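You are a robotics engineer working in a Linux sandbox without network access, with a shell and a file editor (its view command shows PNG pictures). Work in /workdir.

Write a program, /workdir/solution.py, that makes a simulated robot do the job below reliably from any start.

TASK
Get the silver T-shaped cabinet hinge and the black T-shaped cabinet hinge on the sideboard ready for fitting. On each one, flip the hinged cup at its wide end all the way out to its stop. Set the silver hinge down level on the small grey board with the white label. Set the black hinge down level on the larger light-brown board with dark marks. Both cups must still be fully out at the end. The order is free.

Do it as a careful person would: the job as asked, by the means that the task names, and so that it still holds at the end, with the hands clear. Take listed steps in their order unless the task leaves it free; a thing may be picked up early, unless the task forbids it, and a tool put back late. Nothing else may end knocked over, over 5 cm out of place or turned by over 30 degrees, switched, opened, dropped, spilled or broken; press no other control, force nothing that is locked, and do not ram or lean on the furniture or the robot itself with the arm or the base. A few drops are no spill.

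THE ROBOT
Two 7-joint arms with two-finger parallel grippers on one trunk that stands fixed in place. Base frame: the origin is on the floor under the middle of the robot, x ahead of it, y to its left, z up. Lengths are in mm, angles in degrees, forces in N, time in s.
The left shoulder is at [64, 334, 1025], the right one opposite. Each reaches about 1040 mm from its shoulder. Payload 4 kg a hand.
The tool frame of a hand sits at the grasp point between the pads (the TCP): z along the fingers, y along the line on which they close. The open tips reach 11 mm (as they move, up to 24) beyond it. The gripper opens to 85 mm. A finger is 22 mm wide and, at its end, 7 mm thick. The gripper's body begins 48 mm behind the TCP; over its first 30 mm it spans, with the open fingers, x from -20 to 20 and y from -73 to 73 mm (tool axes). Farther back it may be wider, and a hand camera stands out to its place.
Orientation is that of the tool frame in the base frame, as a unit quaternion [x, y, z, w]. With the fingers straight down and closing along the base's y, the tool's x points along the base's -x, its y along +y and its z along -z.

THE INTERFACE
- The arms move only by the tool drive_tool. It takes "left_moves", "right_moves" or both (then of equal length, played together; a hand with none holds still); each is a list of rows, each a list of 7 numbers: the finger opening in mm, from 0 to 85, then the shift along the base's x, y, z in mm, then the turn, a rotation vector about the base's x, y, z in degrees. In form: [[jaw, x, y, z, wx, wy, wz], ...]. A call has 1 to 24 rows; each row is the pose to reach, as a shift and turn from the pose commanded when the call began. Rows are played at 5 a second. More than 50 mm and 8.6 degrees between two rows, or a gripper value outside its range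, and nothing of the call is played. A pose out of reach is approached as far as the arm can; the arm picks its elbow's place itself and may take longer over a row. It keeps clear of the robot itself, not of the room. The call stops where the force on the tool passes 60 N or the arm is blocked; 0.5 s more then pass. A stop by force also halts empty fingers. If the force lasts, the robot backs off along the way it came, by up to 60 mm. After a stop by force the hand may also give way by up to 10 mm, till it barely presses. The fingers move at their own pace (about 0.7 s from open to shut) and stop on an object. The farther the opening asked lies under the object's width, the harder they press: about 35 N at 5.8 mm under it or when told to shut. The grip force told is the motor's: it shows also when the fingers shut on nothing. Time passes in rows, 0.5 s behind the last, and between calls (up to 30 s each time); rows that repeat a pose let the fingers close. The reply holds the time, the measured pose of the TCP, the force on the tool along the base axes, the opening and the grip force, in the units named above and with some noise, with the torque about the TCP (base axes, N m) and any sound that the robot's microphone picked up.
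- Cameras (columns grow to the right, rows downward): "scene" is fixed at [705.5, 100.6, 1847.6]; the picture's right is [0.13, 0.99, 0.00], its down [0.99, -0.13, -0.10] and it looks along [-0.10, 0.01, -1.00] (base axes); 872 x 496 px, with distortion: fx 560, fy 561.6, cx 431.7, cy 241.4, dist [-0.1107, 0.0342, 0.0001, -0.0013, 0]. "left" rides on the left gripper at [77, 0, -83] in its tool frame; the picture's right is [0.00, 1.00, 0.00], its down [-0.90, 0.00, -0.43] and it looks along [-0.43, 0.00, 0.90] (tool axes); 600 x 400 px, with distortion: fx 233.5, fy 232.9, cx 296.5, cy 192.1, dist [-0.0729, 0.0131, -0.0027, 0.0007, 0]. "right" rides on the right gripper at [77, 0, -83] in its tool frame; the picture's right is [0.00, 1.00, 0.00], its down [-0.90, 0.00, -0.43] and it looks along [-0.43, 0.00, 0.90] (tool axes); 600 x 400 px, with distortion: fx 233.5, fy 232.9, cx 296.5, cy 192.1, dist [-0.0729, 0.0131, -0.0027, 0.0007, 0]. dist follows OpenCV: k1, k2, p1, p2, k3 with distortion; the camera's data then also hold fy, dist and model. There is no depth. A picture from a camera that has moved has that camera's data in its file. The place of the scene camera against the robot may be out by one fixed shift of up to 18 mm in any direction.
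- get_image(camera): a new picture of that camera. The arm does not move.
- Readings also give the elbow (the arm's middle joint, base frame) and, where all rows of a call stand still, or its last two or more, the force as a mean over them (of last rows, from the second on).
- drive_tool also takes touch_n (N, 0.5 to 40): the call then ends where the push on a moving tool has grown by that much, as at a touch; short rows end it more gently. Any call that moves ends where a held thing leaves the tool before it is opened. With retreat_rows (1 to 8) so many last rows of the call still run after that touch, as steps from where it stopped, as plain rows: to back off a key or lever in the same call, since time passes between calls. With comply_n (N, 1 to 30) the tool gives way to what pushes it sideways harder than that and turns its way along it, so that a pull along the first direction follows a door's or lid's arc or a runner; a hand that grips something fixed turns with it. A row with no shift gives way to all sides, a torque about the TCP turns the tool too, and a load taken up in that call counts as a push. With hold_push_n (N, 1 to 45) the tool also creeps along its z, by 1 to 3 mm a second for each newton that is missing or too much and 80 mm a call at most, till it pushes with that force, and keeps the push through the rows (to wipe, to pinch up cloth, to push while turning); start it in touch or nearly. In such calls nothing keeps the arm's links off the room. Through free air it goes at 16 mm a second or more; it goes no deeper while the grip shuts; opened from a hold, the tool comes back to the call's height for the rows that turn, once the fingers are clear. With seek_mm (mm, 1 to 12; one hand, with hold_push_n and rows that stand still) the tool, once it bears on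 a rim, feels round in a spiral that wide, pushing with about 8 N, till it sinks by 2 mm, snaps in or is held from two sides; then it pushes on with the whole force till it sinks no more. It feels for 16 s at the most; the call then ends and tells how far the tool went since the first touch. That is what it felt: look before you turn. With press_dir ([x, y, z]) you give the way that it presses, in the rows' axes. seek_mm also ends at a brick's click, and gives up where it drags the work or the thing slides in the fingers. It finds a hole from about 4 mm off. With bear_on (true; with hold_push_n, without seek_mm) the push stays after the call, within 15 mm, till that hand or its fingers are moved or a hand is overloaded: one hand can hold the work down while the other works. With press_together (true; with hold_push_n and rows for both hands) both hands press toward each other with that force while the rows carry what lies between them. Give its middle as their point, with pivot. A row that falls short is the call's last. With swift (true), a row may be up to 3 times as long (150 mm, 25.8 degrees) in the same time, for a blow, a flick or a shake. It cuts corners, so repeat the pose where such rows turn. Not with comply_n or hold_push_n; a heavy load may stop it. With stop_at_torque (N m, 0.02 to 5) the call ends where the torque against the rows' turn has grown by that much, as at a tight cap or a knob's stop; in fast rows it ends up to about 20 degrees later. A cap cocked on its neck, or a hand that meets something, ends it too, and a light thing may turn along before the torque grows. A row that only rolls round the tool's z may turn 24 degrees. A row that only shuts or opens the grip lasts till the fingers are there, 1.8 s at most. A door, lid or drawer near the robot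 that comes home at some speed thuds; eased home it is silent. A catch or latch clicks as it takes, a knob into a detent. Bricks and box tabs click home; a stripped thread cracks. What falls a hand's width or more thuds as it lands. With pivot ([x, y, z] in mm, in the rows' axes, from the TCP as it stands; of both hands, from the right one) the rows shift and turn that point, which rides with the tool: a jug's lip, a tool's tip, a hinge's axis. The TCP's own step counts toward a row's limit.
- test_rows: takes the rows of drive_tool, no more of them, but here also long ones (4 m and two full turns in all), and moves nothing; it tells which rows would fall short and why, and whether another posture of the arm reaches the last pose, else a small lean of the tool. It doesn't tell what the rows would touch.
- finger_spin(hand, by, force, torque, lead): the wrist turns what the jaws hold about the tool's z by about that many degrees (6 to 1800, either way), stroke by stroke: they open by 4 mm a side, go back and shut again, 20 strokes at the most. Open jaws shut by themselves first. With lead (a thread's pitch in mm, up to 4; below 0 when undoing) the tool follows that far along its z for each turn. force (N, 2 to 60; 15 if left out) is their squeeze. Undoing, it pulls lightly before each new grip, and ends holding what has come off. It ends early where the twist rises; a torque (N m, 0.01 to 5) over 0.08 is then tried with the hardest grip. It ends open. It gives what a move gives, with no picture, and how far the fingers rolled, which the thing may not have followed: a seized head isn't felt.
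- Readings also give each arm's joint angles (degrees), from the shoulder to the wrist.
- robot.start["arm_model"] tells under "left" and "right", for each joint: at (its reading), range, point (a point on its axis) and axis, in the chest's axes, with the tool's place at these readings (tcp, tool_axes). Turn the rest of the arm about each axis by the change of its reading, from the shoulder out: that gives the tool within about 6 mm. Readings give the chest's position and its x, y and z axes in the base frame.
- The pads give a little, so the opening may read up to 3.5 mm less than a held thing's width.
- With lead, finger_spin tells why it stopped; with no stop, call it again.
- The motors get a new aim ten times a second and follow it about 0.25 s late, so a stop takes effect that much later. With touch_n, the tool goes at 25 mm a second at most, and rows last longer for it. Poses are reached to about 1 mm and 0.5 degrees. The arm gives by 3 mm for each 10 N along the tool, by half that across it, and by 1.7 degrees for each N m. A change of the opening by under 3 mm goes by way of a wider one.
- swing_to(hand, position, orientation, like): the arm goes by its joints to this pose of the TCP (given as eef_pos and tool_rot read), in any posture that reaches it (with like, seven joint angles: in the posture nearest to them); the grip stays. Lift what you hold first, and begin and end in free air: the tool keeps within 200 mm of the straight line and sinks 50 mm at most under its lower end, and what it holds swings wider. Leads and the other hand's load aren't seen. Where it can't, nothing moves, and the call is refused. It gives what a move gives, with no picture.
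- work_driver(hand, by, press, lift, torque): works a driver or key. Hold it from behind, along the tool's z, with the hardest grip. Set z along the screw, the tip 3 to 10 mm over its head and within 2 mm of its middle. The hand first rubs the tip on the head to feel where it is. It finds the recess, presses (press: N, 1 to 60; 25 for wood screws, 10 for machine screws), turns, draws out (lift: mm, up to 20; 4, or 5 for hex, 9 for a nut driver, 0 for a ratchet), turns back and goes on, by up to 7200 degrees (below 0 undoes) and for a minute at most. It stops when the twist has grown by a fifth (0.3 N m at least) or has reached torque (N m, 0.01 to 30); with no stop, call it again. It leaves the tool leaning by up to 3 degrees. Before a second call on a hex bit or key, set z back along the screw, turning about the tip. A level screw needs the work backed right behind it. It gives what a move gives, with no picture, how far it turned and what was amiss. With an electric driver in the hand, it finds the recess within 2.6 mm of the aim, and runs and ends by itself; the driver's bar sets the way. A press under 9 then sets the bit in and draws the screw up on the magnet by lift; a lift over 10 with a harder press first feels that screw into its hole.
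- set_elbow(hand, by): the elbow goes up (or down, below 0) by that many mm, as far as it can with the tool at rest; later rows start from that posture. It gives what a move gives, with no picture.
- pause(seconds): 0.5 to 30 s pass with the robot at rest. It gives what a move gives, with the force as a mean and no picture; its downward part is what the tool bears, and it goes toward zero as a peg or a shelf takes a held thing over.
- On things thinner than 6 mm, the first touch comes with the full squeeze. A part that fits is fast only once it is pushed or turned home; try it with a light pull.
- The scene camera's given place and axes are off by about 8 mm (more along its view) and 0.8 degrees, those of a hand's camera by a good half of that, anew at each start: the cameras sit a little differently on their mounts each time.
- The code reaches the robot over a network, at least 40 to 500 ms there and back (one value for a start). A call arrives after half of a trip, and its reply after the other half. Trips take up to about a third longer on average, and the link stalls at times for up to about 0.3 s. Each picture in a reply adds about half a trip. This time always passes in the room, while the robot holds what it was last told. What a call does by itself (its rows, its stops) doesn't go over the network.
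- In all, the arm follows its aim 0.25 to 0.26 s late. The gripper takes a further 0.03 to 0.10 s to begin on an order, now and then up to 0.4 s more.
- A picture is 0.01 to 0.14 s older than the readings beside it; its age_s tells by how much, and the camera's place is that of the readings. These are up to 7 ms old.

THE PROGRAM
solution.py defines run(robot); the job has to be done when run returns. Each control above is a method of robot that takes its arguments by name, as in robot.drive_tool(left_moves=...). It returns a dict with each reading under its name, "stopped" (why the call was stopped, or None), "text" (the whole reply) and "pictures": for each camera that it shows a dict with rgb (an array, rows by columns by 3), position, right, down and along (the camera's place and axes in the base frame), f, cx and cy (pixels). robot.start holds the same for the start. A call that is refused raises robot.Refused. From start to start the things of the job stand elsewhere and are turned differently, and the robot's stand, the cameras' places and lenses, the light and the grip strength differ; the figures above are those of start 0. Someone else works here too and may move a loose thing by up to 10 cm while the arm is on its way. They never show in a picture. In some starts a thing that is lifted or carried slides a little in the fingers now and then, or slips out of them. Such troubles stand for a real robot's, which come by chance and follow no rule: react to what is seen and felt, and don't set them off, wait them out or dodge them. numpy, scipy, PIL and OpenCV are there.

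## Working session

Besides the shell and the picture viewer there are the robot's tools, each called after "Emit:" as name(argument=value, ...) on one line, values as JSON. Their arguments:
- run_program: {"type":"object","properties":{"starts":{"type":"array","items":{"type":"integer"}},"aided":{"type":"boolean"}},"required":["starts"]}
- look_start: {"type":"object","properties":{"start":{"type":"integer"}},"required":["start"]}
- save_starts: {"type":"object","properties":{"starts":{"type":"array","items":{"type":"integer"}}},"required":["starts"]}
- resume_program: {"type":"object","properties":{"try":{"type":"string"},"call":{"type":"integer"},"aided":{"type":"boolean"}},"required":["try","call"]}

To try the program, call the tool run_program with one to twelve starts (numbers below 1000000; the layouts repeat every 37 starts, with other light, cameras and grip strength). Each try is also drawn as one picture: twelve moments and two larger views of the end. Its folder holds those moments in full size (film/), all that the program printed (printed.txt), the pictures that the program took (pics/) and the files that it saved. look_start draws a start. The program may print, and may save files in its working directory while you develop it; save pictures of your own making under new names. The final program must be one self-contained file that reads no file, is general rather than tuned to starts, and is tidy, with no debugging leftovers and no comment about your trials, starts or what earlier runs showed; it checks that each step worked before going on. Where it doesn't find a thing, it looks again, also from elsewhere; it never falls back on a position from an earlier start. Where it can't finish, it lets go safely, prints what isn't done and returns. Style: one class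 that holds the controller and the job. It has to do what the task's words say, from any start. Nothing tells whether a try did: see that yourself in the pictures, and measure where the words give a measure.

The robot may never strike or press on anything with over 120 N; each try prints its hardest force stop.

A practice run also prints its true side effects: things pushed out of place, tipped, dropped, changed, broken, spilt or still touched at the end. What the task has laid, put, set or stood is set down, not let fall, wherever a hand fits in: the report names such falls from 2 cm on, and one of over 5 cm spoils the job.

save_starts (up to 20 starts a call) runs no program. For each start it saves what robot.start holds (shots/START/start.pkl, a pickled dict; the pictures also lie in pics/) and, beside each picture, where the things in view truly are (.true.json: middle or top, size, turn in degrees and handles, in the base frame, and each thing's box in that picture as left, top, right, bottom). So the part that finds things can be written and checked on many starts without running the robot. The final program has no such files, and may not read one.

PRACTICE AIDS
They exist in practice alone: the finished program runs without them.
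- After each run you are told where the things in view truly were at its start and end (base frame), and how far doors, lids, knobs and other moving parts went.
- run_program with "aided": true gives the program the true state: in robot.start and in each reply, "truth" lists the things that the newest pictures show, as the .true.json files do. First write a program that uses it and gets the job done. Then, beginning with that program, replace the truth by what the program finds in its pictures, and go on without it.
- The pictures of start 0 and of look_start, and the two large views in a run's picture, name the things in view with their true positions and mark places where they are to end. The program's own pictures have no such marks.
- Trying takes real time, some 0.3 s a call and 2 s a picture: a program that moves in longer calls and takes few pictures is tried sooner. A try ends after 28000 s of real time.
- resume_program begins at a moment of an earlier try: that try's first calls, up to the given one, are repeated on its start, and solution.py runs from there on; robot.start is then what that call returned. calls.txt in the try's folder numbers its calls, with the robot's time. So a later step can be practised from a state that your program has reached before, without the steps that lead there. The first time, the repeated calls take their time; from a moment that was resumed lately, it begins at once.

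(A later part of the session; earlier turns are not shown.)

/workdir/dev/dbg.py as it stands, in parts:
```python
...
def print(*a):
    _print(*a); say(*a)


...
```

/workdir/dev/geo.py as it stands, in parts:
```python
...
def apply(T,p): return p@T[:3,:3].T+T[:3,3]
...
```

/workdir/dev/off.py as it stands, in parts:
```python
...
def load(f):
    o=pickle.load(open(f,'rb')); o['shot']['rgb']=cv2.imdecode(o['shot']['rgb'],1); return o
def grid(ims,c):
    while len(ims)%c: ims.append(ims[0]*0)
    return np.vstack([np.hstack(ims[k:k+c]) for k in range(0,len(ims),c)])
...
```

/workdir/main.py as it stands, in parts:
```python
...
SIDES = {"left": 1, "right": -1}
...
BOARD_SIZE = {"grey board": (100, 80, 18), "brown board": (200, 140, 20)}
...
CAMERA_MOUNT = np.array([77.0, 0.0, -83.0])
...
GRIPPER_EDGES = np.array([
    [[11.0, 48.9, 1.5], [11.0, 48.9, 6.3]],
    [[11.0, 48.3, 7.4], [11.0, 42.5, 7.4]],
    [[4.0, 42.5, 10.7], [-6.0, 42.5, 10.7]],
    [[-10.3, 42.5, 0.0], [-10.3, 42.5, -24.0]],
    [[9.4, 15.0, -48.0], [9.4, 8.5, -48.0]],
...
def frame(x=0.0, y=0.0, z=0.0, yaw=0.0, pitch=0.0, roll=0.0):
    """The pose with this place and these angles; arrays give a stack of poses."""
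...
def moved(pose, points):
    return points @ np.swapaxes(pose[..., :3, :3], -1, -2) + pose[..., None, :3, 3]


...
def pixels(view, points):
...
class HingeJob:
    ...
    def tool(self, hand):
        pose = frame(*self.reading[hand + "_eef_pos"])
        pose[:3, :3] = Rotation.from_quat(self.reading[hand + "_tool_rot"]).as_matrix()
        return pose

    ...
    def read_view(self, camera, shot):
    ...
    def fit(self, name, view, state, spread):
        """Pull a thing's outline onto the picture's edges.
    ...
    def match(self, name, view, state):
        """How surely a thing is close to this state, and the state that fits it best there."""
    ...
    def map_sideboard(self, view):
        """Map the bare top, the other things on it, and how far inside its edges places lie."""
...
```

View /tmp/m20.png

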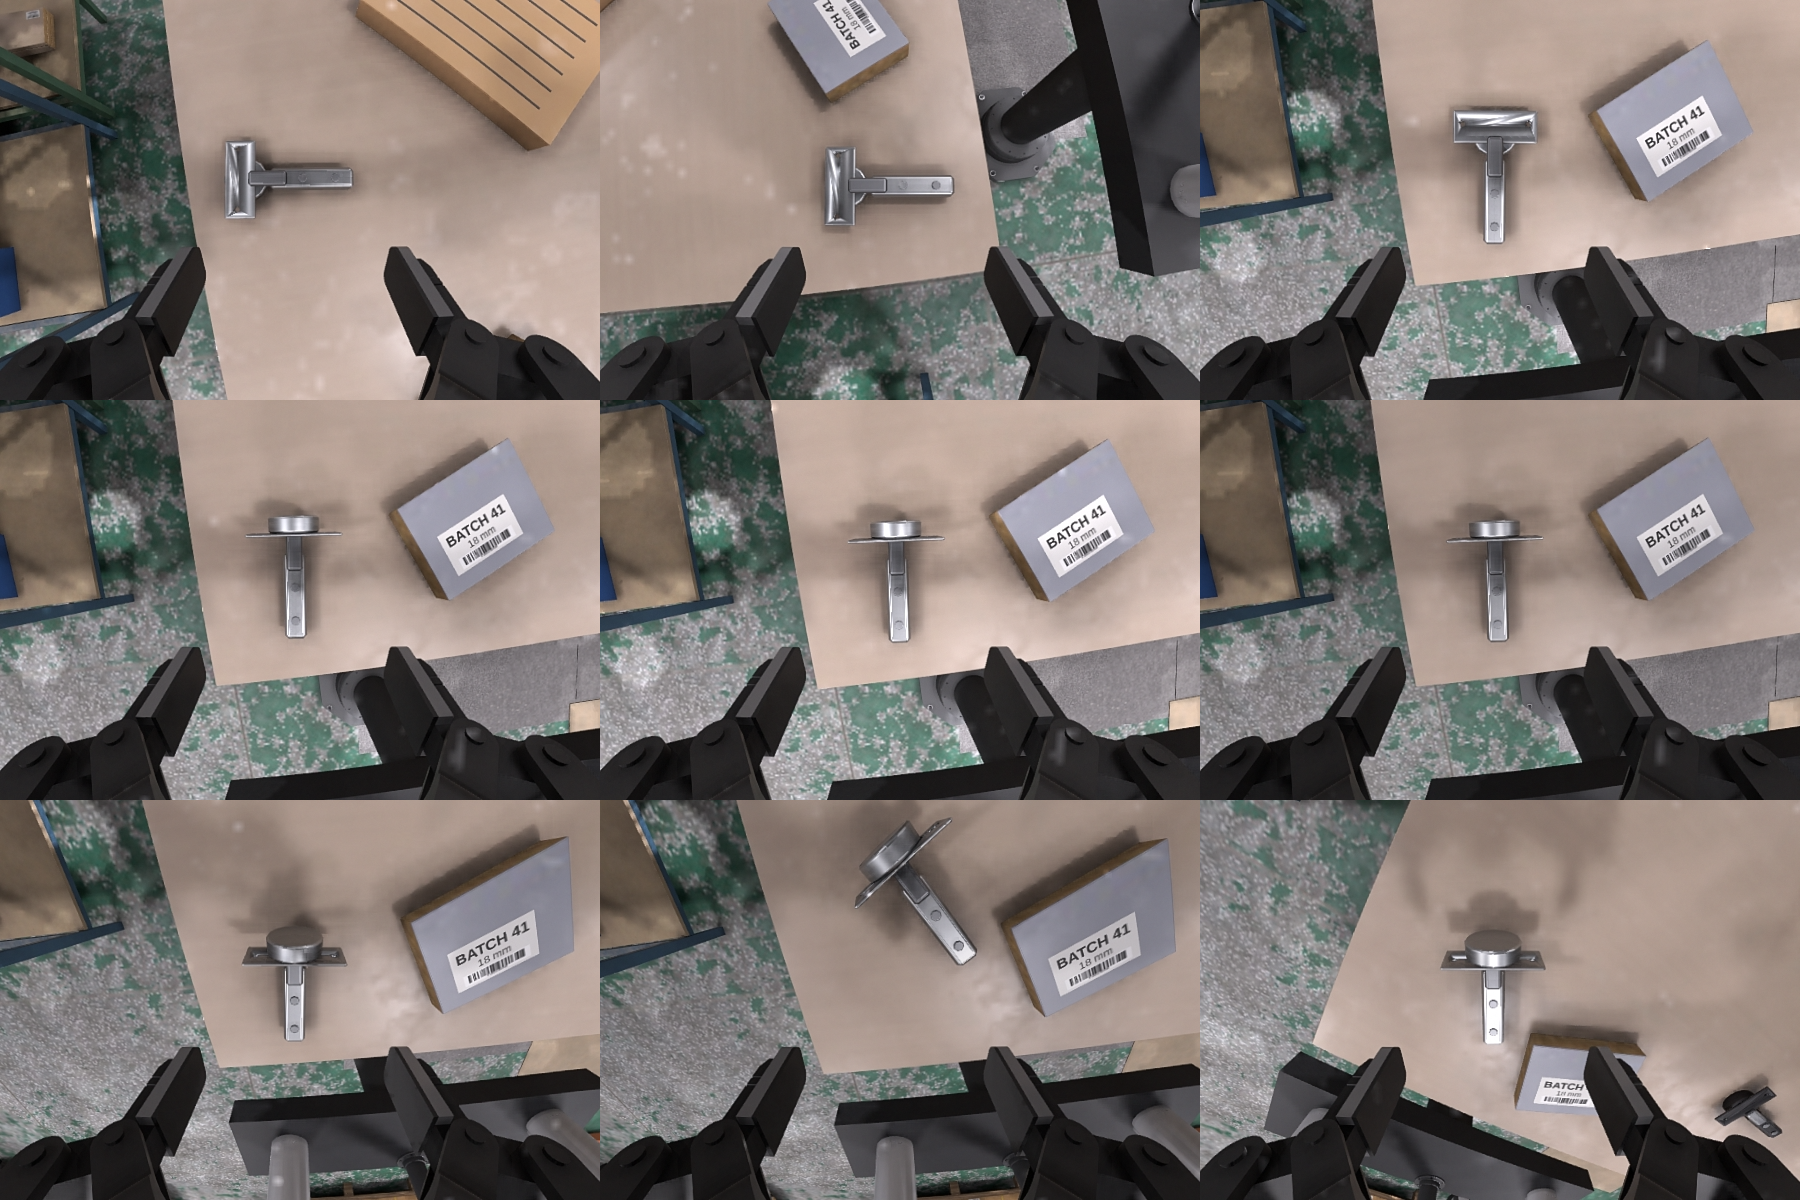

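```bash
cd /workdir && cmp main.py solution.py && echo same; cat dev/off.py; echo ------; cat dev/show.py; echo -----; cat dev/dbg.py; echo ----; cat runs/021_start20/pics/056_left.json; ls dev
```

```text
same
import sys,pickle,json,time; sys.path.insert(0,'.')
import main
from main import *
np.set_printoptions(precision=2,suppress=True,linewidth=200)
class R:
    class Refused(Exception): pass
def job(i):
    r=R(); r.start=pickle.load(open(f'shots/{i}/start.pkl','rb')); return HingeJob(r)
def states(things):
    out={}
    hs=[t for t in things if t['name']=='cup hinge']
    cups=[t for t in things if t['name']=='cup hinge cup']
    for t in things:
        c=t['centre']
        if t['name']=='board coupon': out['grey board']=np.array([c[0],c[1],c[2]-9,t['yaw'],0,0,0.])
        if t['name']=='rough beech front': out['brown board']=np.array([c[0],c[1],c[2]-10,t['yaw'],0,0,0.])
    for n,t,cu in zip(('silver hinge','black hinge'),hs,cups):
        c=np.array(t['centre']); a=np.radians(t['yaw'])
        out[n]=np.array([c[0]-13*np.cos(a),c[1]-13*np.sin(a),c[2]-7,t['yaw'],0,0,cu['now']])
    return out
def truth(i): return states(json.load(open(f'shots/{i}/pics/000_scene.true.json'))['things'])
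def draw(img,view,name,state,col=(0,255,0),s=1):
    so=solids_of(name,state); w,d=outline(view,so,2.0)
    for p in pixels(view,w@np.vstack(so)): cv2.circle(img,(int((p[0]+.5)*s*16),int((p[1]+.5)*s*16)),8,col,-1,cv2.LINE_AA,4)
def load(f):
    o=pickle.load(open(f,'rb')); o['shot']['rgb']=cv2.imdecode(o['shot']['rgb'],1); return o
def grid(ims,c):
    while len(ims)%c: ims.append(ims[0]*0)
    return np.vstack([np.hstack(ims[k:k+c]) for k in range(0,len(ims),c)])
_J={}
def replay(f):
    """job and view as they were at this shot"""
    import os
    d=os.path.dirname(f); o=load(f)
    if d not in _J:
        j=job(0); s=load(d+'/shot01.pkl'); j.map_sideboard(j.read_view('scene',s['shot'])); _J[d]=j
    j=_J[d]; j.reading=o['reading']; j.top=o['top']; j.mounts=dict(o['mounts']); j.mount_fits=dict.fromkeys(SIDES,1); j.scene_shift=o['shift']; j.things=dict(o['things'])
    return j,j.read_view(o['camera'],o['shot']),o
def crop(o,v,p,half=100,S=3,img=None):
    img=o['shot']['rgb'][...,::-1] if img is None else img
    c=pixels(v,np.array([p]))[0].astype(int)
    im=cv2.copyMakeBorder(img,400,400,400,400,0)[c[1]+400-half:c[1]+400+half,c[0]+400-half:c[0]+400+half]
    return cv2.resize(im,None,fx=S,fy=S,interpolation=cv2.INTER_CUBIC)
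------
from dev.off import *
import sys
# usage: out.png  run:shot:name ...   crop, overlay of the fit from the true guess, likeness
ims=[]
for a in sys.argv[2:]:
    r,k,n=a.split(':'); n={'s':'silver hinge','b':'black hinge','g':'grey board','w':'brown board'}[n]
    j,v,o=replay(f'runs/{r}/shot{int(k):02d}.pkl'); t=o['truth'].get(n,o['things'].get(n))
    for m in o['truth']:
        if m!=n: j.things[m]=o['truth'][m]
    S=3; img=cv2.resize(o['shot']['rgb'][...,::-1],None,fx=S,fy=S,interpolation=cv2.INTER_CUBIC); raw=img.copy()
    r=j.locate(n,v,o['things'].get(n,t),130)
    draw(img,v,n,t,(0,255,0),S)
    if r is not None: draw(img,v,n,r,(0,0,255),S)
    like=cv2.resize(cv2.cvtColor(np.uint8(255*j.likeness(n,v)),cv2.COLOR_GRAY2BGR),None,fx=S,fy=S)
    c=(pixels(v,t[None,:3]+(0,0,15))[0]*S).astype(int); h=230
    ims+=[cv2.copyMakeBorder(x,900,900,900,900,0)[c[1]+900-h:c[1]+900+h,c[0]+900-h:c[0]+900+h] for x in (raw,img,like)]
cv2.imwrite(sys.argv[1],grid(ims,3))
-----


# ---- development wrapper ----
import pickle, time, traceback
np.set_printoptions(precision=1, suppress=True, linewidth=200)


def true_states(things, known):
    out = {}
    cups = [t for t in things if t['name'] == 'cup hinge cup']
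    for t in things:
        c = np.array(t['centre'], float)
        if t['name'] == 'board coupon': out['grey board'] = np.array([c[0], c[1], c[2] - 9, t['yaw'], 0, 0, 0.])
        if t['name'] == 'rough beech front': out['brown board'] = np.array([c[0], c[1], c[2] - 10, t['yaw'], 0, 0, 0.])
    hs = [t for t in things if t['name'] == 'cup hinge']
    for k, t in enumerate(hs):
        c = np.array(t['centre'], float); a = np.radians(t['yaw'])
        cu = [u for u in cups if np.linalg.norm(np.array(u['pivot']) - c) < 47]
        st = np.array([c[0] - 13 * np.cos(a), c[1] - 13 * np.sin(a), c[2] - 7, t['yaw'], t['tilt'], 0, cu[0]['now'] if cu else np.nan])
        n = list(BOARD_OF)[k] if len(hs) == 2 else min(BOARD_OF, key=lambda n: np.linalg.norm(known[n][:2] - c[:2]) if n in known else 1e9)
        out[n] = st
    return out


CRUTCH = False
DROPS = 0
SIDE = False
RNG = np.random.default_rng()


LOG = open('log.txt', 'w', buffering=1)
_print = print


def say(*a):
    _print(*a, file=LOG)


def print(*a):
    _print(*a); say(*a)


class Spy:
    def __init__(self, robot):
        self._r = robot; self.start = robot.start; self.Refused = robot.Refused; self.last_shot = None; self.n = 0

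    def __getattr__(self, name):
        f = getattr(self._r, name)
        def call(**kw):
            self.n += 1
            try:
                o = f(**kw)
            except self._r.Refused as e:
                say(f'   !! #{self.n} {name} refused: {str(e)[:200]}'); raise
            if name == 'get_image': self.last_shot = o
            elif name == 'test_rows':
                if 'fall short' in o['text']: say(f'   !! #{self.n} test_rows:', o['text'][:300].replace('\n', ' '))
            else:
                extra = [l for l in o['text'].split('\n') if l and not l.startswith(('left_', 'right_', 'chest', 't:'))]
                odd = [l for l in extra if any(w in l for w in ('reach', 'sound', 'thud', 'left the', 'slip', 'blocked'))]
                if (o['stopped'] and 'as much as was asked' not in o['stopped']) or odd:
                    say(f'   !! #{self.n} {name} t={o["t"]}', str(o['stopped'])[:70], [l[:80] for l in odd if not l.startswith('stopped')])
            return o
        return call


class Dev(HingeJob):
    shots = 0
    truth = {}

    def log(self, *a):
        say(f'[{self.reading["t"]:6.1f} #{self.robot.n}]', *a)

    def picture(self, camera):
        view = super().picture(camera)
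        o = self.robot.last_shot; shot = dict(o['pictures'][camera])
        self.truth = true_states(o.get('truth') or [], self.things)
        shot['rgb'] = cv2.imencode('.png', shot['rgb'])[1]
        self.shots += 1
        pickle.dump(dict(camera=camera, shot=shot, truth=self.truth, things={k: v.copy() for k, v in self.things.items()}, top=self.top,
                         mounts=dict(self.mounts), shift=self.scene_shift.copy(), call=self.robot.n,
                         reading={k: v for k, v in self.reading.items() if k not in ('pictures', 'truth')}), open(f'shot{self.shots:02d}.pkl', 'wb'))
        return view

    def fit(self, *a):
        r = super().fit(*a); self.quality = r[1:]; return r

    def match(self, name, view, state):
        r = super().match(name, view, state); self.cands.append((r[0], self.quality[1])); return r

    def locate(self, name, view, *a, **k):
        self.cands = []
        r = super().locate(name, view, *a, **k); bad = False
        e = ''
        if name in self.truth:
            t = self.truth[name]
            bad = r is None
            if r is not None:
                d = r - t; d[3] = wrapped(d[3]) if name in BOARD_OF else wrapped(2 * d[3]) / 2
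                loc = turned([0, 0, -t[3]]) @ d[:3]
                e += f' err {loc} {d[3]:.1f} cup {d[6]:.0f}'; bad = np.abs(loc).max() > (6 if view.gripper else 35) or abs(d[3]) > 15
            if 60 < t[6] < 99.5: e += f' CUP {t[6]}'
            if t[4] > 1 and not bad: e += f' TILT {t[4]}'
            if bad: e += f' ???? true {t}'
        self.log(f'  shot{self.shots} {name}: {r if r is None else r[[0, 1, 2, 3, 6]] if np.abs(r[4:6]).max() < 1 else r}', '%.2f v%.1f' % self.cands[0], 'wide %.2f v%.1f' % max(self.cands[1:]) if len(self.cands) > 1 else '', e)
        if bad and CRUTCH and not np.isnan(t[6]): r = self.settled(t) if name in BOARD_OF else t + (0, 0, self.top - 920, 0, 0, 0, 0)
        return r

    def survey(self):
        super().survey(); self.first = dict(self.things); self.log('top %.1f' % self.top, 'shift', self.scene_shift, self.mounts, self.mount_fits)

    def flip(self, hinge, plan):
        self.log('FLIP', hinge, plan.hand, plan.tilt, plan.facing, plan.joints); self.axis = frame(*self.things[hinge][:6])
        self.flipping = True; super().flip(hinge, plan); self.flipping = False

    flipping = False

    def turn_cup(self, hinge, plan):
        c = self.things[hinge][6]; r = super().turn_cup(hinge, plan); self.log('    turned from %.0f twist' % c, r if r is None else round(r, 2)); return r

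    def carry(self, hinge, plan):
        w = plan.way; self.carried.add(hinge)
        self.log('CARRY', hinge, plan.hand, 'to', plan.goal[:4], 'tilt %.0f w %.0f gap %.0f cost %.0f turn %.0f' % (
            np.degrees(np.arccos(-w.grip[2, 2])), w.width, w.gap, w.cost, plan.turn), plan.joints)
        super().carry(hinge, plan)

    def tip(self, hinge, plan):
        self.log('TIP', hinge, plan.hand, plan.cost, plan.joints); super().tip(hinge, plan)

    carried = set()

    def let_go(self, hand):
        say(traceback.format_exc()); super().let_go(hand)

    def grips_on(self, hinge, state):
        g = super().grips_on(hinge, state)
        if not SIDE: return g
        s = [w for w in g if w.width in (WING_WIDTH, CUP_DEPTH)]
        for w in s: w.cost = RNG.uniform(0, 60)
        return s or g

    def plan_flip(self, hinge, state):
        if SIDE and hinge not in self.carried and np.allclose(state[:2], self.first.get(hinge, state)[:2], atol=5): return None
        return super().plan_flip(hinge, state)

    drops = {}

    def bring(self, hinge, plan, goal):
        start = self.things[hinge]
        if self.drops.get(hinge, 0) < DROPS and goal[2] > self.top and np.linalg.norm((start - goal)[:2]) > 30:
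            self.drops[hinge] = self.drops.get(hinge, 0) + 1
            want = RNG.uniform(-45, 12); board = BOARD_OF[hinge]
            if self.margin_on(board, start[:3])[0] < want - 5:
                for share in np.arange(0, 1, 0.01):
                    mid = start + share * (goal - start)
                    if self.margin_on(board, mid[:3])[0] > want: break
                if super().bring(hinge, plan, mid):
                    self.set_jaw(plan.hand, plan.way.width + 9); self.set_jaw(plan.hand, 0)
                    self.log('    DROP at margin %.0f' % want, self.things[hinge][:4], self.gap(plan.hand))
                return False
        return super().bring(hinge, plan, goal)

    def grasp(self, plan, pose, width):
        r = super().grasp(plan, pose, width)
        if not r or width < 30: self.log('    grasp', r, self.gap(plan.hand), self.reading[plan.hand + '_grasp_force'], 'off', (self.tool(plan.hand) - pose)[:3, 3], str(self.reading['stopped'])[:17])
        return r

    def set_down(self, hand, pose):
        r = super().set_down(hand, pose)
        self.log('    set down: off', (self.tool(hand) - pose)[:3, 3], self.reading[hand + '_contact_force'], self.gap(hand), str(self.reading['stopped'])[:17])
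        return r

    def swing(self, hand, pose, joints):
        t = self.reading['t']; r = super().swing(hand, pose, joints)
        d = np.abs(np.array(self.reading[hand + '_joint angles']) - joints).max()
        if not r or d > 25: self.log('    swing', hand, r, pose[:3, 3], 'joints off %.0f' % d, '%.1fs' % (self.reading['t'] - t))
        return r


def run(robot):
    t0 = time.time(); job = Dev(Spy(robot))
    try:
        job.run()
    except Exception:
        print(traceback.format_exc())
    job.log('END real %.0f cpu %.0f' % (time.time() - t0, time.process_time()))
----
{"position": [591.0, 270.1, 1119.6], "right": [-0.117, -0.9932, -0.0001], "down": [-0.9884, 0.1164, 0.0977], "along": [-0.097, 0.0116, -0.9952], "f": 233.5, "cx": 296.5, "cy": 192.1, "fy": 232.9, "dist": [-0.0729, 0.0131, -0.0027, 0.0007, 0], "model": "radial", "age_s": 0.047}base.py
dbg.py
e1.py
ed.py
ev.py
flipdbg.py
geo.py
kin.py
main_v1.py
main_v2.py
main_v3.py
main_v4.py
main_v5.py
main_v6.py
mask.py
mk.sh
mont.py
off.py
show.py
sum.sh
t1.py
t10.py
t11.py
t12.py
t13.py
t14.py
t15.py
t16.py
t17.py
t18.py
t19.py
t2.py
t20.py
t21.py
t22.py
t23.py
t3.py
t30.py
t31.py
t32.py
t33.py
t34.py
t35.py
t36.py
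t4.py
t5.py
t6.py
t7.py
t8.py
t9.py
unused.py
vis.py
```

```bash
cd /workdir && cat > dev/rp.py <<'EOF'
from dev.off import *
import glob, os
from PIL import Image
def shot_of(f):
    d=json.load(open(f[:-4]+'.json')); d['rgb']=np.array(Image.open(f).convert('RGB')); return d
def set_tool(j,hand,shot,gap=85.0):
    s=j.robot.start; p=s['pictures'][hand]
    T=frame(*s[hand+'_eef_pos']); T[:3,:3]=Rotation.from_quat(s[hand+'_tool_rot']).as_matrix()
    A=np.array([p['right'],p['down'],p['along']])@T[:3,:3]
    B=np.array([shot['right'],shot['down'],shot['along']])
    R=Rotation.from_matrix((np.linalg.inv(A)@B).T)
    j.reading=dict(j.reading); j.reading[hand+'_tool_rot']=R.as_quat(); j.reading[hand+'_eef_pos']=np.array(shot['position'])-R.apply(CAMERA_MOUNT); j.reading[hand+'_finger_gap']=gap
def view_of(j,f):
    cam=os.path.basename(f)[4:-4]; s=shot_of(f)
    if cam in SIDES: set_tool(j,cam,s)
    return j.read_view(cam,s),s,cam
EOF
cat > dev/t40.py <<'EOF'
from dev.rp import *
d='runs/021_start20/pics/'
j=job(0)
v,s,_=view_of(j,d+'005_scene.png'); j.map_sideboard(v)
def st(x,y,yaw,cup=0):
    a=np.radians(yaw); return np.array([x-13*np.cos(a),y-13*np.sin(a),920,yaw,0,0,cup])
j.things={'grey board':np.array([611,130,920,-64,0,0,0.]),'brown board':np.array([941,58,920,-140,0,0,0.]),'silver hinge':st(832,246,-101),'black hinge':st(677,-121,-93)}
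for f in ('000_left','000_right'): view_of(j,d+f+'.png'); print(f,j.mounts,j.mount_fits)
for f,n in (('010_left','grey board'),('015_left','brown board'),('020_left','silver hinge'),('027_right','black hinge'),('035_left','silver hinge')):
    v,s,c=view_of(j,d+f+'.png'); print(f,j.mounts[c],j.mount_fits[c])
    if n in BOARD_SIZE: print('  ',j.fit(n,v,j.things[n],(30,30,30,9,0,0,0)))
    for top in (914,917,920,923,926):
        j.top=top
        for t in j.things.values(): t[2]=top
        print('   ',top,j.match(n,v,j.things[n]))
    j.top=920
    for t in j.things.values(): t[2]=920
EOF
OMP_NUM_THREADS=1 OPENBLAS_NUM_THREADS=1 python3 -m dev.t40
```

```text
000_left {} {'left': 0.6, 'right': 0.6}
000_right {'right': array([ 0.62,  0.8 , -1.12,  0.09, -0.49, -0.18])} {'left': 0.6, 'right': np.float64(0.8888888888888888)}
010_left [ 1.64  2.6   7.42 -0.46 -0.31 -0.16] 0.6111111111111112
   (array([612.98, 127.19, 926.56, -64.16,   0.  ,   0.  ,   0.  ]), np.float64(1.0), np.float64(1.0))
    914 (np.float64(1.0), array([613.19, 125.49, 914.  , -64.23,   0.  ,   0.  ,   0.  ]))
    917 (np.float64(1.0), array([615.47, 127.17, 917.  , -64.22,   0.  ,   0.  ,   0.  ]))
    920 (np.float64(1.0), array([614.46, 127.23, 920.  , -64.19,   0.  ,   0.  ,   0.  ]))
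    923 (np.float64(1.0), array([613.31, 127.42, 923.  , -64.15,   0.  ,   0.  ,   0.  ]))
    926 (np.float64(1.0), array([613.04, 127.22, 926.  , -64.17,   0.  ,   0.  ,   0.  ]))
015_left [-2.03  0.89 11.73 -0.24 -0.25  0.07] 0.6666666666666666
   (array([ 942.08,   58.59,  921.34, -140.5 ,    0.  ,    0.  ,    0.  ]), np.float64(1.0), np.float64(1.0))
    914 (np.float64(1.0), array([ 942.55,   57.79,  914.  , -140.38,    0.  ,    0.  ,    0.  ]))
    917 (np.float64(1.0), array([ 942.9 ,   57.96,  917.  , -140.39,    0.  ,    0.  ,    0.  ]))
    920 (np.float64(1.0), array([ 942.55,   58.5 ,  920.  , -140.49,    0.  ,    0.  ,    0.  ]))
    923 (np.float64(1.0), array([ 941.54,   58.67,  923.  , -140.55,    0.  ,    0.  ,    0.  ]))
    926 (np.float64(1.0), array([ 941.51,   59.09,  926.  , -140.46,    0.  ,    0.  ,    0.  ]))
020_left [-2.03  0.89 11.73 -0.24 -0.25  0.07] 0.6666666666666666
    914 (np.float64(0.7567567567567568), array([ 839.87,  261.69,  914.  , -100.3 ,    0.  ,    0.  ,    0.  ]))
    917 (np.float64(0.7837837837837838), array([ 838.24,  260.98,  917.  , -100.52,    0.  ,    0.  ,    0.  ]))
    920 (np.float64(0.8648648648648649), array([ 836.54,  260.39,  920.  , -100.86,    0.  ,    0.  ,    0.  ]))
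    923 (np.float64(0.8828828828828829), array([ 835.07,  259.83,  923.  , -101.04,    0.  ,    0.  ,    0.  ]))
    926 (np.float64(0.8918918918918919), array([ 833.45,  259.15,  926.  , -101.17,    0.  ,    0.  ,    0.  ]))
027_right [ 0.62  0.8  -1.12  0.09 -0.49 -0.18] 0.8888888888888888
    914 (np.float64(0.9914529914529915), array([ 677.72, -106.62,  914.  ,  -93.18,    0.  ,    0.  ,    0.  ]))
    917 (np.float64(0.9829059829059829), array([ 677.51, -107.47,  917.  ,  -93.13,    0.  ,    0.  ,    0.  ]))
    920 (np.float64(0.9914529914529915), array([ 677.26, -108.24,  920.  ,  -93.01,    0.  ,    0.  ,    0.  ]))
    923 (np.float64(0.9743589743589743), array([ 677.01, -109.15,  923.  ,  -92.85,    0.  ,    0.  ,    0.  ]))
    926 (np.float64(0.8974358974358975), array([ 676.75, -110.11,  926.  ,  -92.66,    0.  ,    0.  ,    0.  ]))
035_left [-2.03  0.89 11.73 -0.24 -0.25  0.07] 0.6666666666666666
    914 (np.float64(0.9217391304347826), array([837.25, 260.67, 914.  , -99.82,   0.  ,   0.  ,   0.  ]))
    917 (np.float64(0.896551724137931), array([836.7 , 260.04, 917.  , -99.76,   0.  ,   0.  ,   0.  ]))
    920 (np.float64(0.8782608695652174), array([ 836.39,  259.36,  920.  , -100.04,    0.  ,    0.  ,    0.  ]))
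    923 (np.float64(0.782608695652174), array([ 836.14,  258.72,  923.  , -100.21,    0.  ,    0.  ,    0.  ]))
    926 (np.float64(0.7043478260869566), array([ 835.93,  258.06,  926.  , -100.3 ,    0.  ,    0.  ,    0.  ]))
```

```bash
cd /workdir && cat > dev/t41.py <<'EOF'
from dev.rp import *
d=sys.argv[1]+'/pics/'; hand=sys.argv[2]
j=job(0)
v,s,_=view_of(j,sorted(glob.glob(d+'*_scene.png'))[1]); j.map_sideboard(v)
ims=[]
for f in sorted(glob.glob(d+f'*_{hand}.png'))[:int(sys.argv[3])]:
    v,s,c=view_of(j,f); print(os.path.basename(f),j.mounts.get(c),round(j.mount_fits[c],2))
    if len(ims)<4:
        S=3; img=cv2.resize(s['rgb'][...,::-1],None,fx=S,fy=S,interpolation=cv2.INTER_CUBIC)
        edges = np.vstack([GRIPPER_EDGES, GRIPPER_EDGES[:, ::-1] * (1, -1, 1)])
        share = np.linspace(0, 1, 6)[:, None, None]
        points = (edges[:, 0] * (1 - share) + edges[:, 1] * share).reshape(-1, 3)
        for p in pixels(v,moved(j.tool(c),points)): cv2.circle(img,(int((p[0]+.5)*S*16),int((p[1]+.5)*S*16)),24,(0,0,255),-1,cv2.LINE_AA,4)
        ims.append(img[230*S:,140*S:470*S])
cv2.imwrite('/tmp/cal.png',grid(ims,2))
EOF
OMP_NUM_THREADS=1 OPENBLAS_NUM_THREADS=1 python3 -m dev.t41 runs/021_start20 left 20
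```

```text
000_left.png None 0.6
010_left.png [ 1.64  2.6   7.42 -0.46 -0.31 -0.16] 0.61
015_left.png [-2.03  0.89 11.73 -0.24 -0.25  0.07] 0.67
020_left.png [-2.03  0.89 11.73 -0.24 -0.25  0.07] 0.67
035_left.png [-2.03  0.89 11.73 -0.24 -0.25  0.07] 0.67
049_left.png [-2.03  0.89 11.73 -0.24 -0.25  0.07] 0.67
056_left.png [-2.03  0.89 11.73 -0.24 -0.25  0.07] 0.67
076_left.png [-2.03  0.89 11.73 -0.24 -0.25  0.07] 0.67
086_left.png [-2.03  0.89 11.73 -0.24 -0.25  0.07] 0.67
096_left.png [-2.03  0.89 11.73 -0.24 -0.25  0.07] 0.67
103_left.png [-2.03  0.89 11.73 -0.24 -0.25  0.07] 0.67
112_left.png [-2.03  0.89 11.73 -0.24 -0.25  0.07] 0.67
119_left.png [-2.03  0.89 11.73 -0.24 -0.25  0.07] 0.67
126_left.png [-2.03  0.89 11.73 -0.24 -0.25  0.07] 0.67
133_left.png [-2.03  0.89 11.73 -0.24 -0.25  0.07] 0.67
139_left.png [-2.03  0.89 11.73 -0.24 -0.25  0.07] 0.67
149_left.png [-2.03  0.89 11.73 -0.24 -0.25  0.07] 0.67
222_left.png [-2.03  0.89 11.73 -0.24 -0.25  0.07] 0.67
226_left.png [-2.03  0.89 11.73 -0.24 -0.25  0.07] 0.67
```

View /tmp/cal.png

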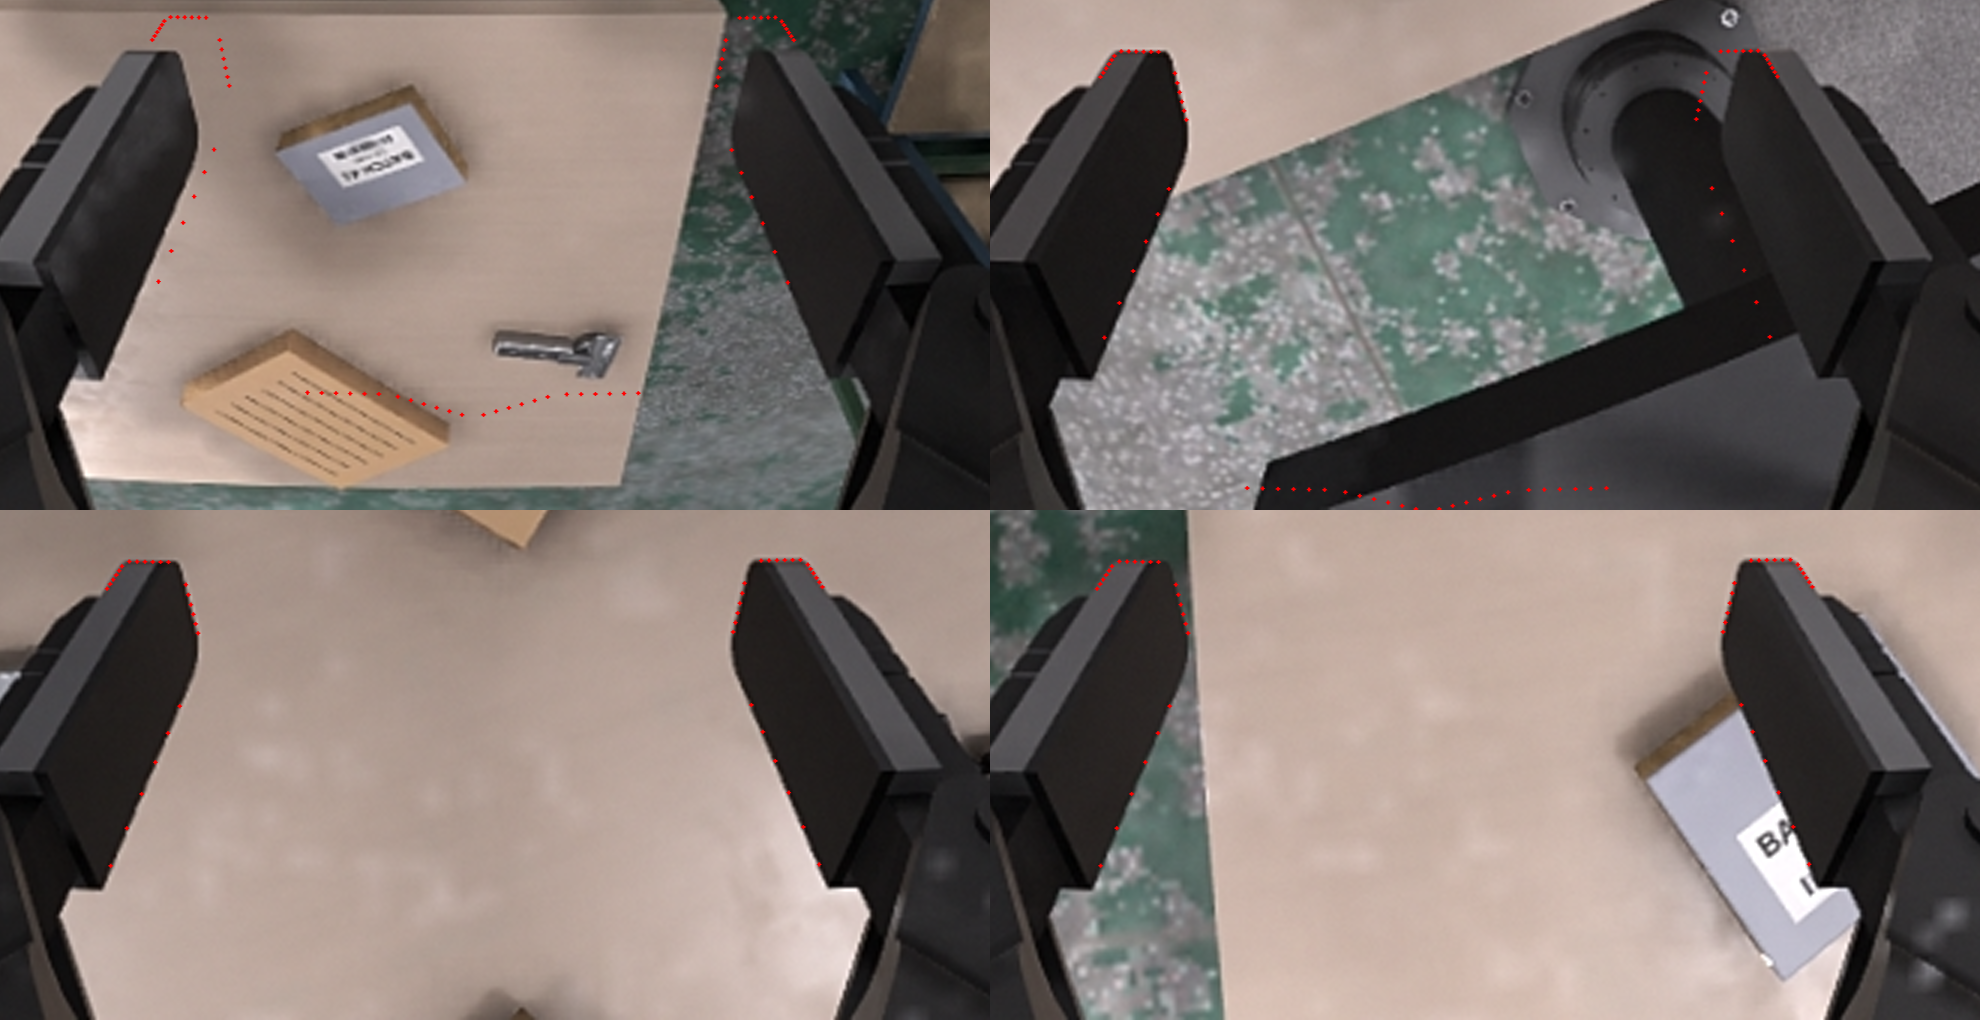

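```bash
cd /workdir && ls shots | tr '\n' ' '; echo; ls runs | tr '\n' ' '; echo; grep -h " top " runs/0{17,18,19,20}_*/log.txt | sed 's/array//g; s/np.float64//g' | cut -c1-260; cat dev/t35.py | head -50
```

```text
0 1 10 11 12 13 14 15 16 17 18 19 2 3 4 5 6 7 8 9 
002_start0 003_start0 004_start0 005_start0 006_start0 007_start0 008_start0 009_start1 009_start2 009_start3 009_start4 010_start10 010_start11 010_start12 010_start5 010_start6 010_start7 010_start8 010_start9 011_start13 011_start14 011_start15 011_start16 011_start17 011_start18 012_start13 012_start14 012_start15 012_start16 012_start19 012_start38 012_start39 012_start40 013_start41 013_start42 013_start43 013_start44 013_start45 013_start46 013_start47 013_start55 014_start40 014_start47 014_start50 014_start54 015_start48 015_start49 015_start51 015_start52 015_start53 015_start56 015_start74 015_start75 016_start52 017_start52 018_start13 018_start41 018_start48 018_start51 018_start52 018_start74 019_start51 019_start76 019_start77 019_start78 019_start79 019_start80 019_start81 019_start82 020_start79 020_start83 020_start84 020_start85 020_start86 020_start87 020_start88 020_start89 021_start20 021_start21 021_start22 021_start23 021_start24 021_start25 
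[  91.0 #24] top 920.6 shift [-15.8 -21.3   0. ] {'left': ([ 1.7, -1.6,  4.5, -0.1, -0.2, -0.1]), 'right': ([ 0.1, -5.6, -0.6, -0.1, -0.6, -0.3])}
[  65.2 #23] top 920.8 shift [-6.  13.2  0. ] {'left': ([ 0.7, -0.8, -2.9, -0.5,  0. , -0.1])}
[  61.6 #19] top 921.0 shift [16.7 -6.9  0. ] {'left': ([ 1.4,  1.9, -6.8,  0. ,  0.5, -0.2])}
[  67.6 #23] top 919.9 shift [ 2.3 12.4  0. ] {'right': ([-5. ,  4.2, -3.6, -0.1, -0.1,  0.3])}
[  86.7 #28] top 921.1 shift [-20.8  -1.6   0. ] {'left': ([-1.9,  0.2,  4. , -0.2,  0. , -0.1]), 'right': ([-0. ,  3.1, -1.7,  0.1, -0.1, -0.1])}
[  76.3 #20] top 921.1 shift [ 3.2 11.4  0. ] {'left': ([ 4.8, -0.6, -7.8, -0.6,  0.2,  0.1]), 'right': ([ 0.7,  1.8,  8.7,  0.1, -0.5, -0.2])}
[  63.1 #19] top 920.0 shift [ 2.2 12.6  0. ] {'left': ([ 5.3, -1.7, -3.7,  0.1,  0.5, -0.1]), 'right': ([-4.5,  4.1, -3.4, -0. , -0.2,  0.1])} {'left': (0.8055555555555556), 'right': (1.0)}
[  68.9 #20] top 920.9 shift [-4.   3.1  0. ] {'left': ([-1.7,  5.6, -3.1, -0.6, -0. ,  0.2]), 'right': ([-0.9, -1.1,  3.4, -0.2, -0.1, -0.8])} {'left': (0.8055555555555556), 'right': (0.9444444444444444)}
[  66.3 #20] top 920.1 shift [  0.4 -16.4   0. ] {'right': ([-4.9, -1.9,  3.4, -0.4, -0.6,  0.2]), 'left': ([-1.6,  3.8, 11.5, -0.1, -0.2, -0. ])} {'left': (0.6111111111111112), 'right': (0.9722222222222222)}
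[  64.0 #19] top 920.5 shift [7.  5.1 0. ] {'left': ([ 2. ,  4.7, -6.7,  0.1, -0.2,  0.4]), 'right': ([ 4.2, -5.3,  0.8,  0. , -0.4, -0.4])} {'left': (0.9722222222222222), 'right': (0.6111111111111112)}
[  75.9 #20] top 922.7 shift [ 5.1 -6.3  0. ] {'left': ([-3.6,  0.9, -1.7, -0.2,  0.4,  0. ]), 'right': ([-4.9, -2.4,  9.7, -0.1,  0.8,  0.1])} {'left': (0.75), 'right': (0.6666666666666666)}
[  83.4 #19] top 920.2 shift [-18.6   1.3   0. ] {'left': ([-4.9, -4.1,  0.6,  0.1,  0.2, -0.4]), 'right': ([-0.4, -2.2, -0.2,  0.2, -0.1, -0.3])} {'left': (0.8055555555555556), 'right': (1.0)}
[  88.9 #23] top 919.9 shift [-10.9  -3.2   0. ] {'right': ([-7. ,  0.3, 13.2, -0.2, -0.2,  0.5]), 'left': ([-1.1,  4.9,  8.8,  0.3,  0.1, -0.1])} {'left': (0.6388888888888888), 'right': (0.6388888888888888)}
[  79.1 #20] top 919.9 shift [-26.4  24.9   0. ] {'left': ([ 4.4, -1.1, -7.7,  0. ,  0.4,  0.1]), 'right': ([-0.2,  6.2,  1.3, -0.1,  0.1,  0.1])} {'left': (0.9722222222222222), 'right': (1.0)}
[  79.4 #20] top 921.4 shift [ 5.  -6.3  0. ] {'left': ([-3.6,  0.9, -1.7, -0.2,  0.4,  0. ]), 'right': ([-4.9, -2.4,  9.7, -0.1,  0.8,  0.1])} {'left': (0.75), 'right': (0.6666666666666666)}
[  84.0 #20] top 920.7 shift [ 26.7 -10.5   0. ] {'left': ([ 1. ,  0.8,  2.3,  0.2, -0. , -0.1]), 'right': ([-1.2, -1.4, -4.6, -0.2,  0.6, -0. ])} {'left': (0.8888888888888888), 'right': (1.0)}
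[  69.8 #19] top 920.1 shift [-1.1  5.7  0. ] {'left': ([ 1.3,  4.1,  0.3, -0.2, -0.1, -0.3]), 'right': ([ 4.8,  1.2, -8.6, -0. , -0.5, -0. ])} {'left': (1.0), 'right': (0.8055555555555556)}
[  77.5 #19] top 919.9 shift [-12.9 -15.6   0. ] {'left': ([ 0.7,  3.4,  6.2, -0.5, -0.6, -0.2]), 'right': ([ 3.8, -2.4, -7.7, -0.4,  0.2, -0.5])} {'left': (0.8333333333333334), 'right': (0.8333333333333334)}
[  64.9 #19] top 921.4 shift [-20.6   6.3   0. ] {'left': ([-5.5, -2. ,  4.5,  0.1,  0.2, -0.6]), 'right': ([ 3.9, -0.1, -2.8, -0.5,  0.4,  0.3])} {'left': (0.75), 'right': (0.9444444444444444)}
[  85.6 #20] top 920.2 shift [-7.1 16.3  0. ] {'left': ([ 5.1,  1.1, -3.8,  0.2,  0.1, -0.3]), 'right': ([ 4.5,  2.6, -2.7, -0.1, -0.1,  0. ])} {'left': (0.8611111111111112), 'right': (1.0)}
[  60.1 #19] top 921.4 shift [3.8 1.3 0. ] {'left': ([-0.6,  0.2,  4. , -0.4,  0. ,  0.4]), 'right': ([-1. ,  1.8, -0.1,  0. , -0.1, -0.3])} {'left': (0.8888888888888888), 'right': (1.0)}
[  64.6 #19] top 920.6 shift [-1.5  2.7  0. ] {'left': ([-0.3,  0.2, -1.7, -0.5, -0.1, -0.2]), 'right': ([ 0.8, -3.2,  3.4,  0.1, -0.2, -0. ])} {'left': (0.75), 'right': (0.9722222222222222)}
from dev.off import *
import glob, multiprocessing as mp
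cv2.setNumThreads(1)
def one(d):
    out=[]
    for f in sorted(glob.glob(d+'/shot*.pkl'))[1:7]:
        j,v,o=replay(f)
        if o['camera'] not in j.mounts or j.gap(o['camera'])<83: continue
        for n in THINGS:
            if n not in o['truth']: continue
            t=o['truth'][n].copy()
            if np.isnan(t[6]) or t[6]>10: continue
            for m in BOARD_OF:
                if m in o['truth'] and not np.isnan(o['truth'][m][6]): j.things[m]=o['truth'][m]
            s=t
            for _ in range(2): s,q,vis=j.fit(n,v,s,(30,30,30,9,0,0,0))
            e=v.eye-t[:3]
            if q>0.85 and vis>0.9: out.append((d,f[-6:-4],o['camera'],n,s[2]-920,np.linalg.norm(e),np.degrees(np.arccos(e[2]/np.linalg.norm(e))),np.degrees(np.arccos(-v.axes[2]@e/np.linalg.norm(e)))))
    return out
if __name__=='__main__':
    with mp.Pool(2) as p: R=sum(p.map(one,sorted(glob.glob('runs/01[1359]*'))),[])
    pickle.dump(R,open('lev.pkl','wb'))
    for n in THINGS:
        T=np.array([r[4:] for r in R if r[3]==n])
        for name,col,cuts in (('dist',1,(0,230,290,350,999)),('slant',2,(0,15,30,45,90)),('off',3,(0,15,30,90))):
            print(n,name,' | '.join('%d-: n%d %.1f+-%.1f'%(a,len(S),S.mean(),S.std()) for a,b in zip(cuts,cuts[1:]) for S in [T[(T[:,col]>=a)&(T[:,col]<b),0]] if len(S)))
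    for r in R:
        if '019_start79' in r[0]: print(r[1:4],np.array(r[4:]))grep: runs/017_*/log.txt: No such file or directory
```

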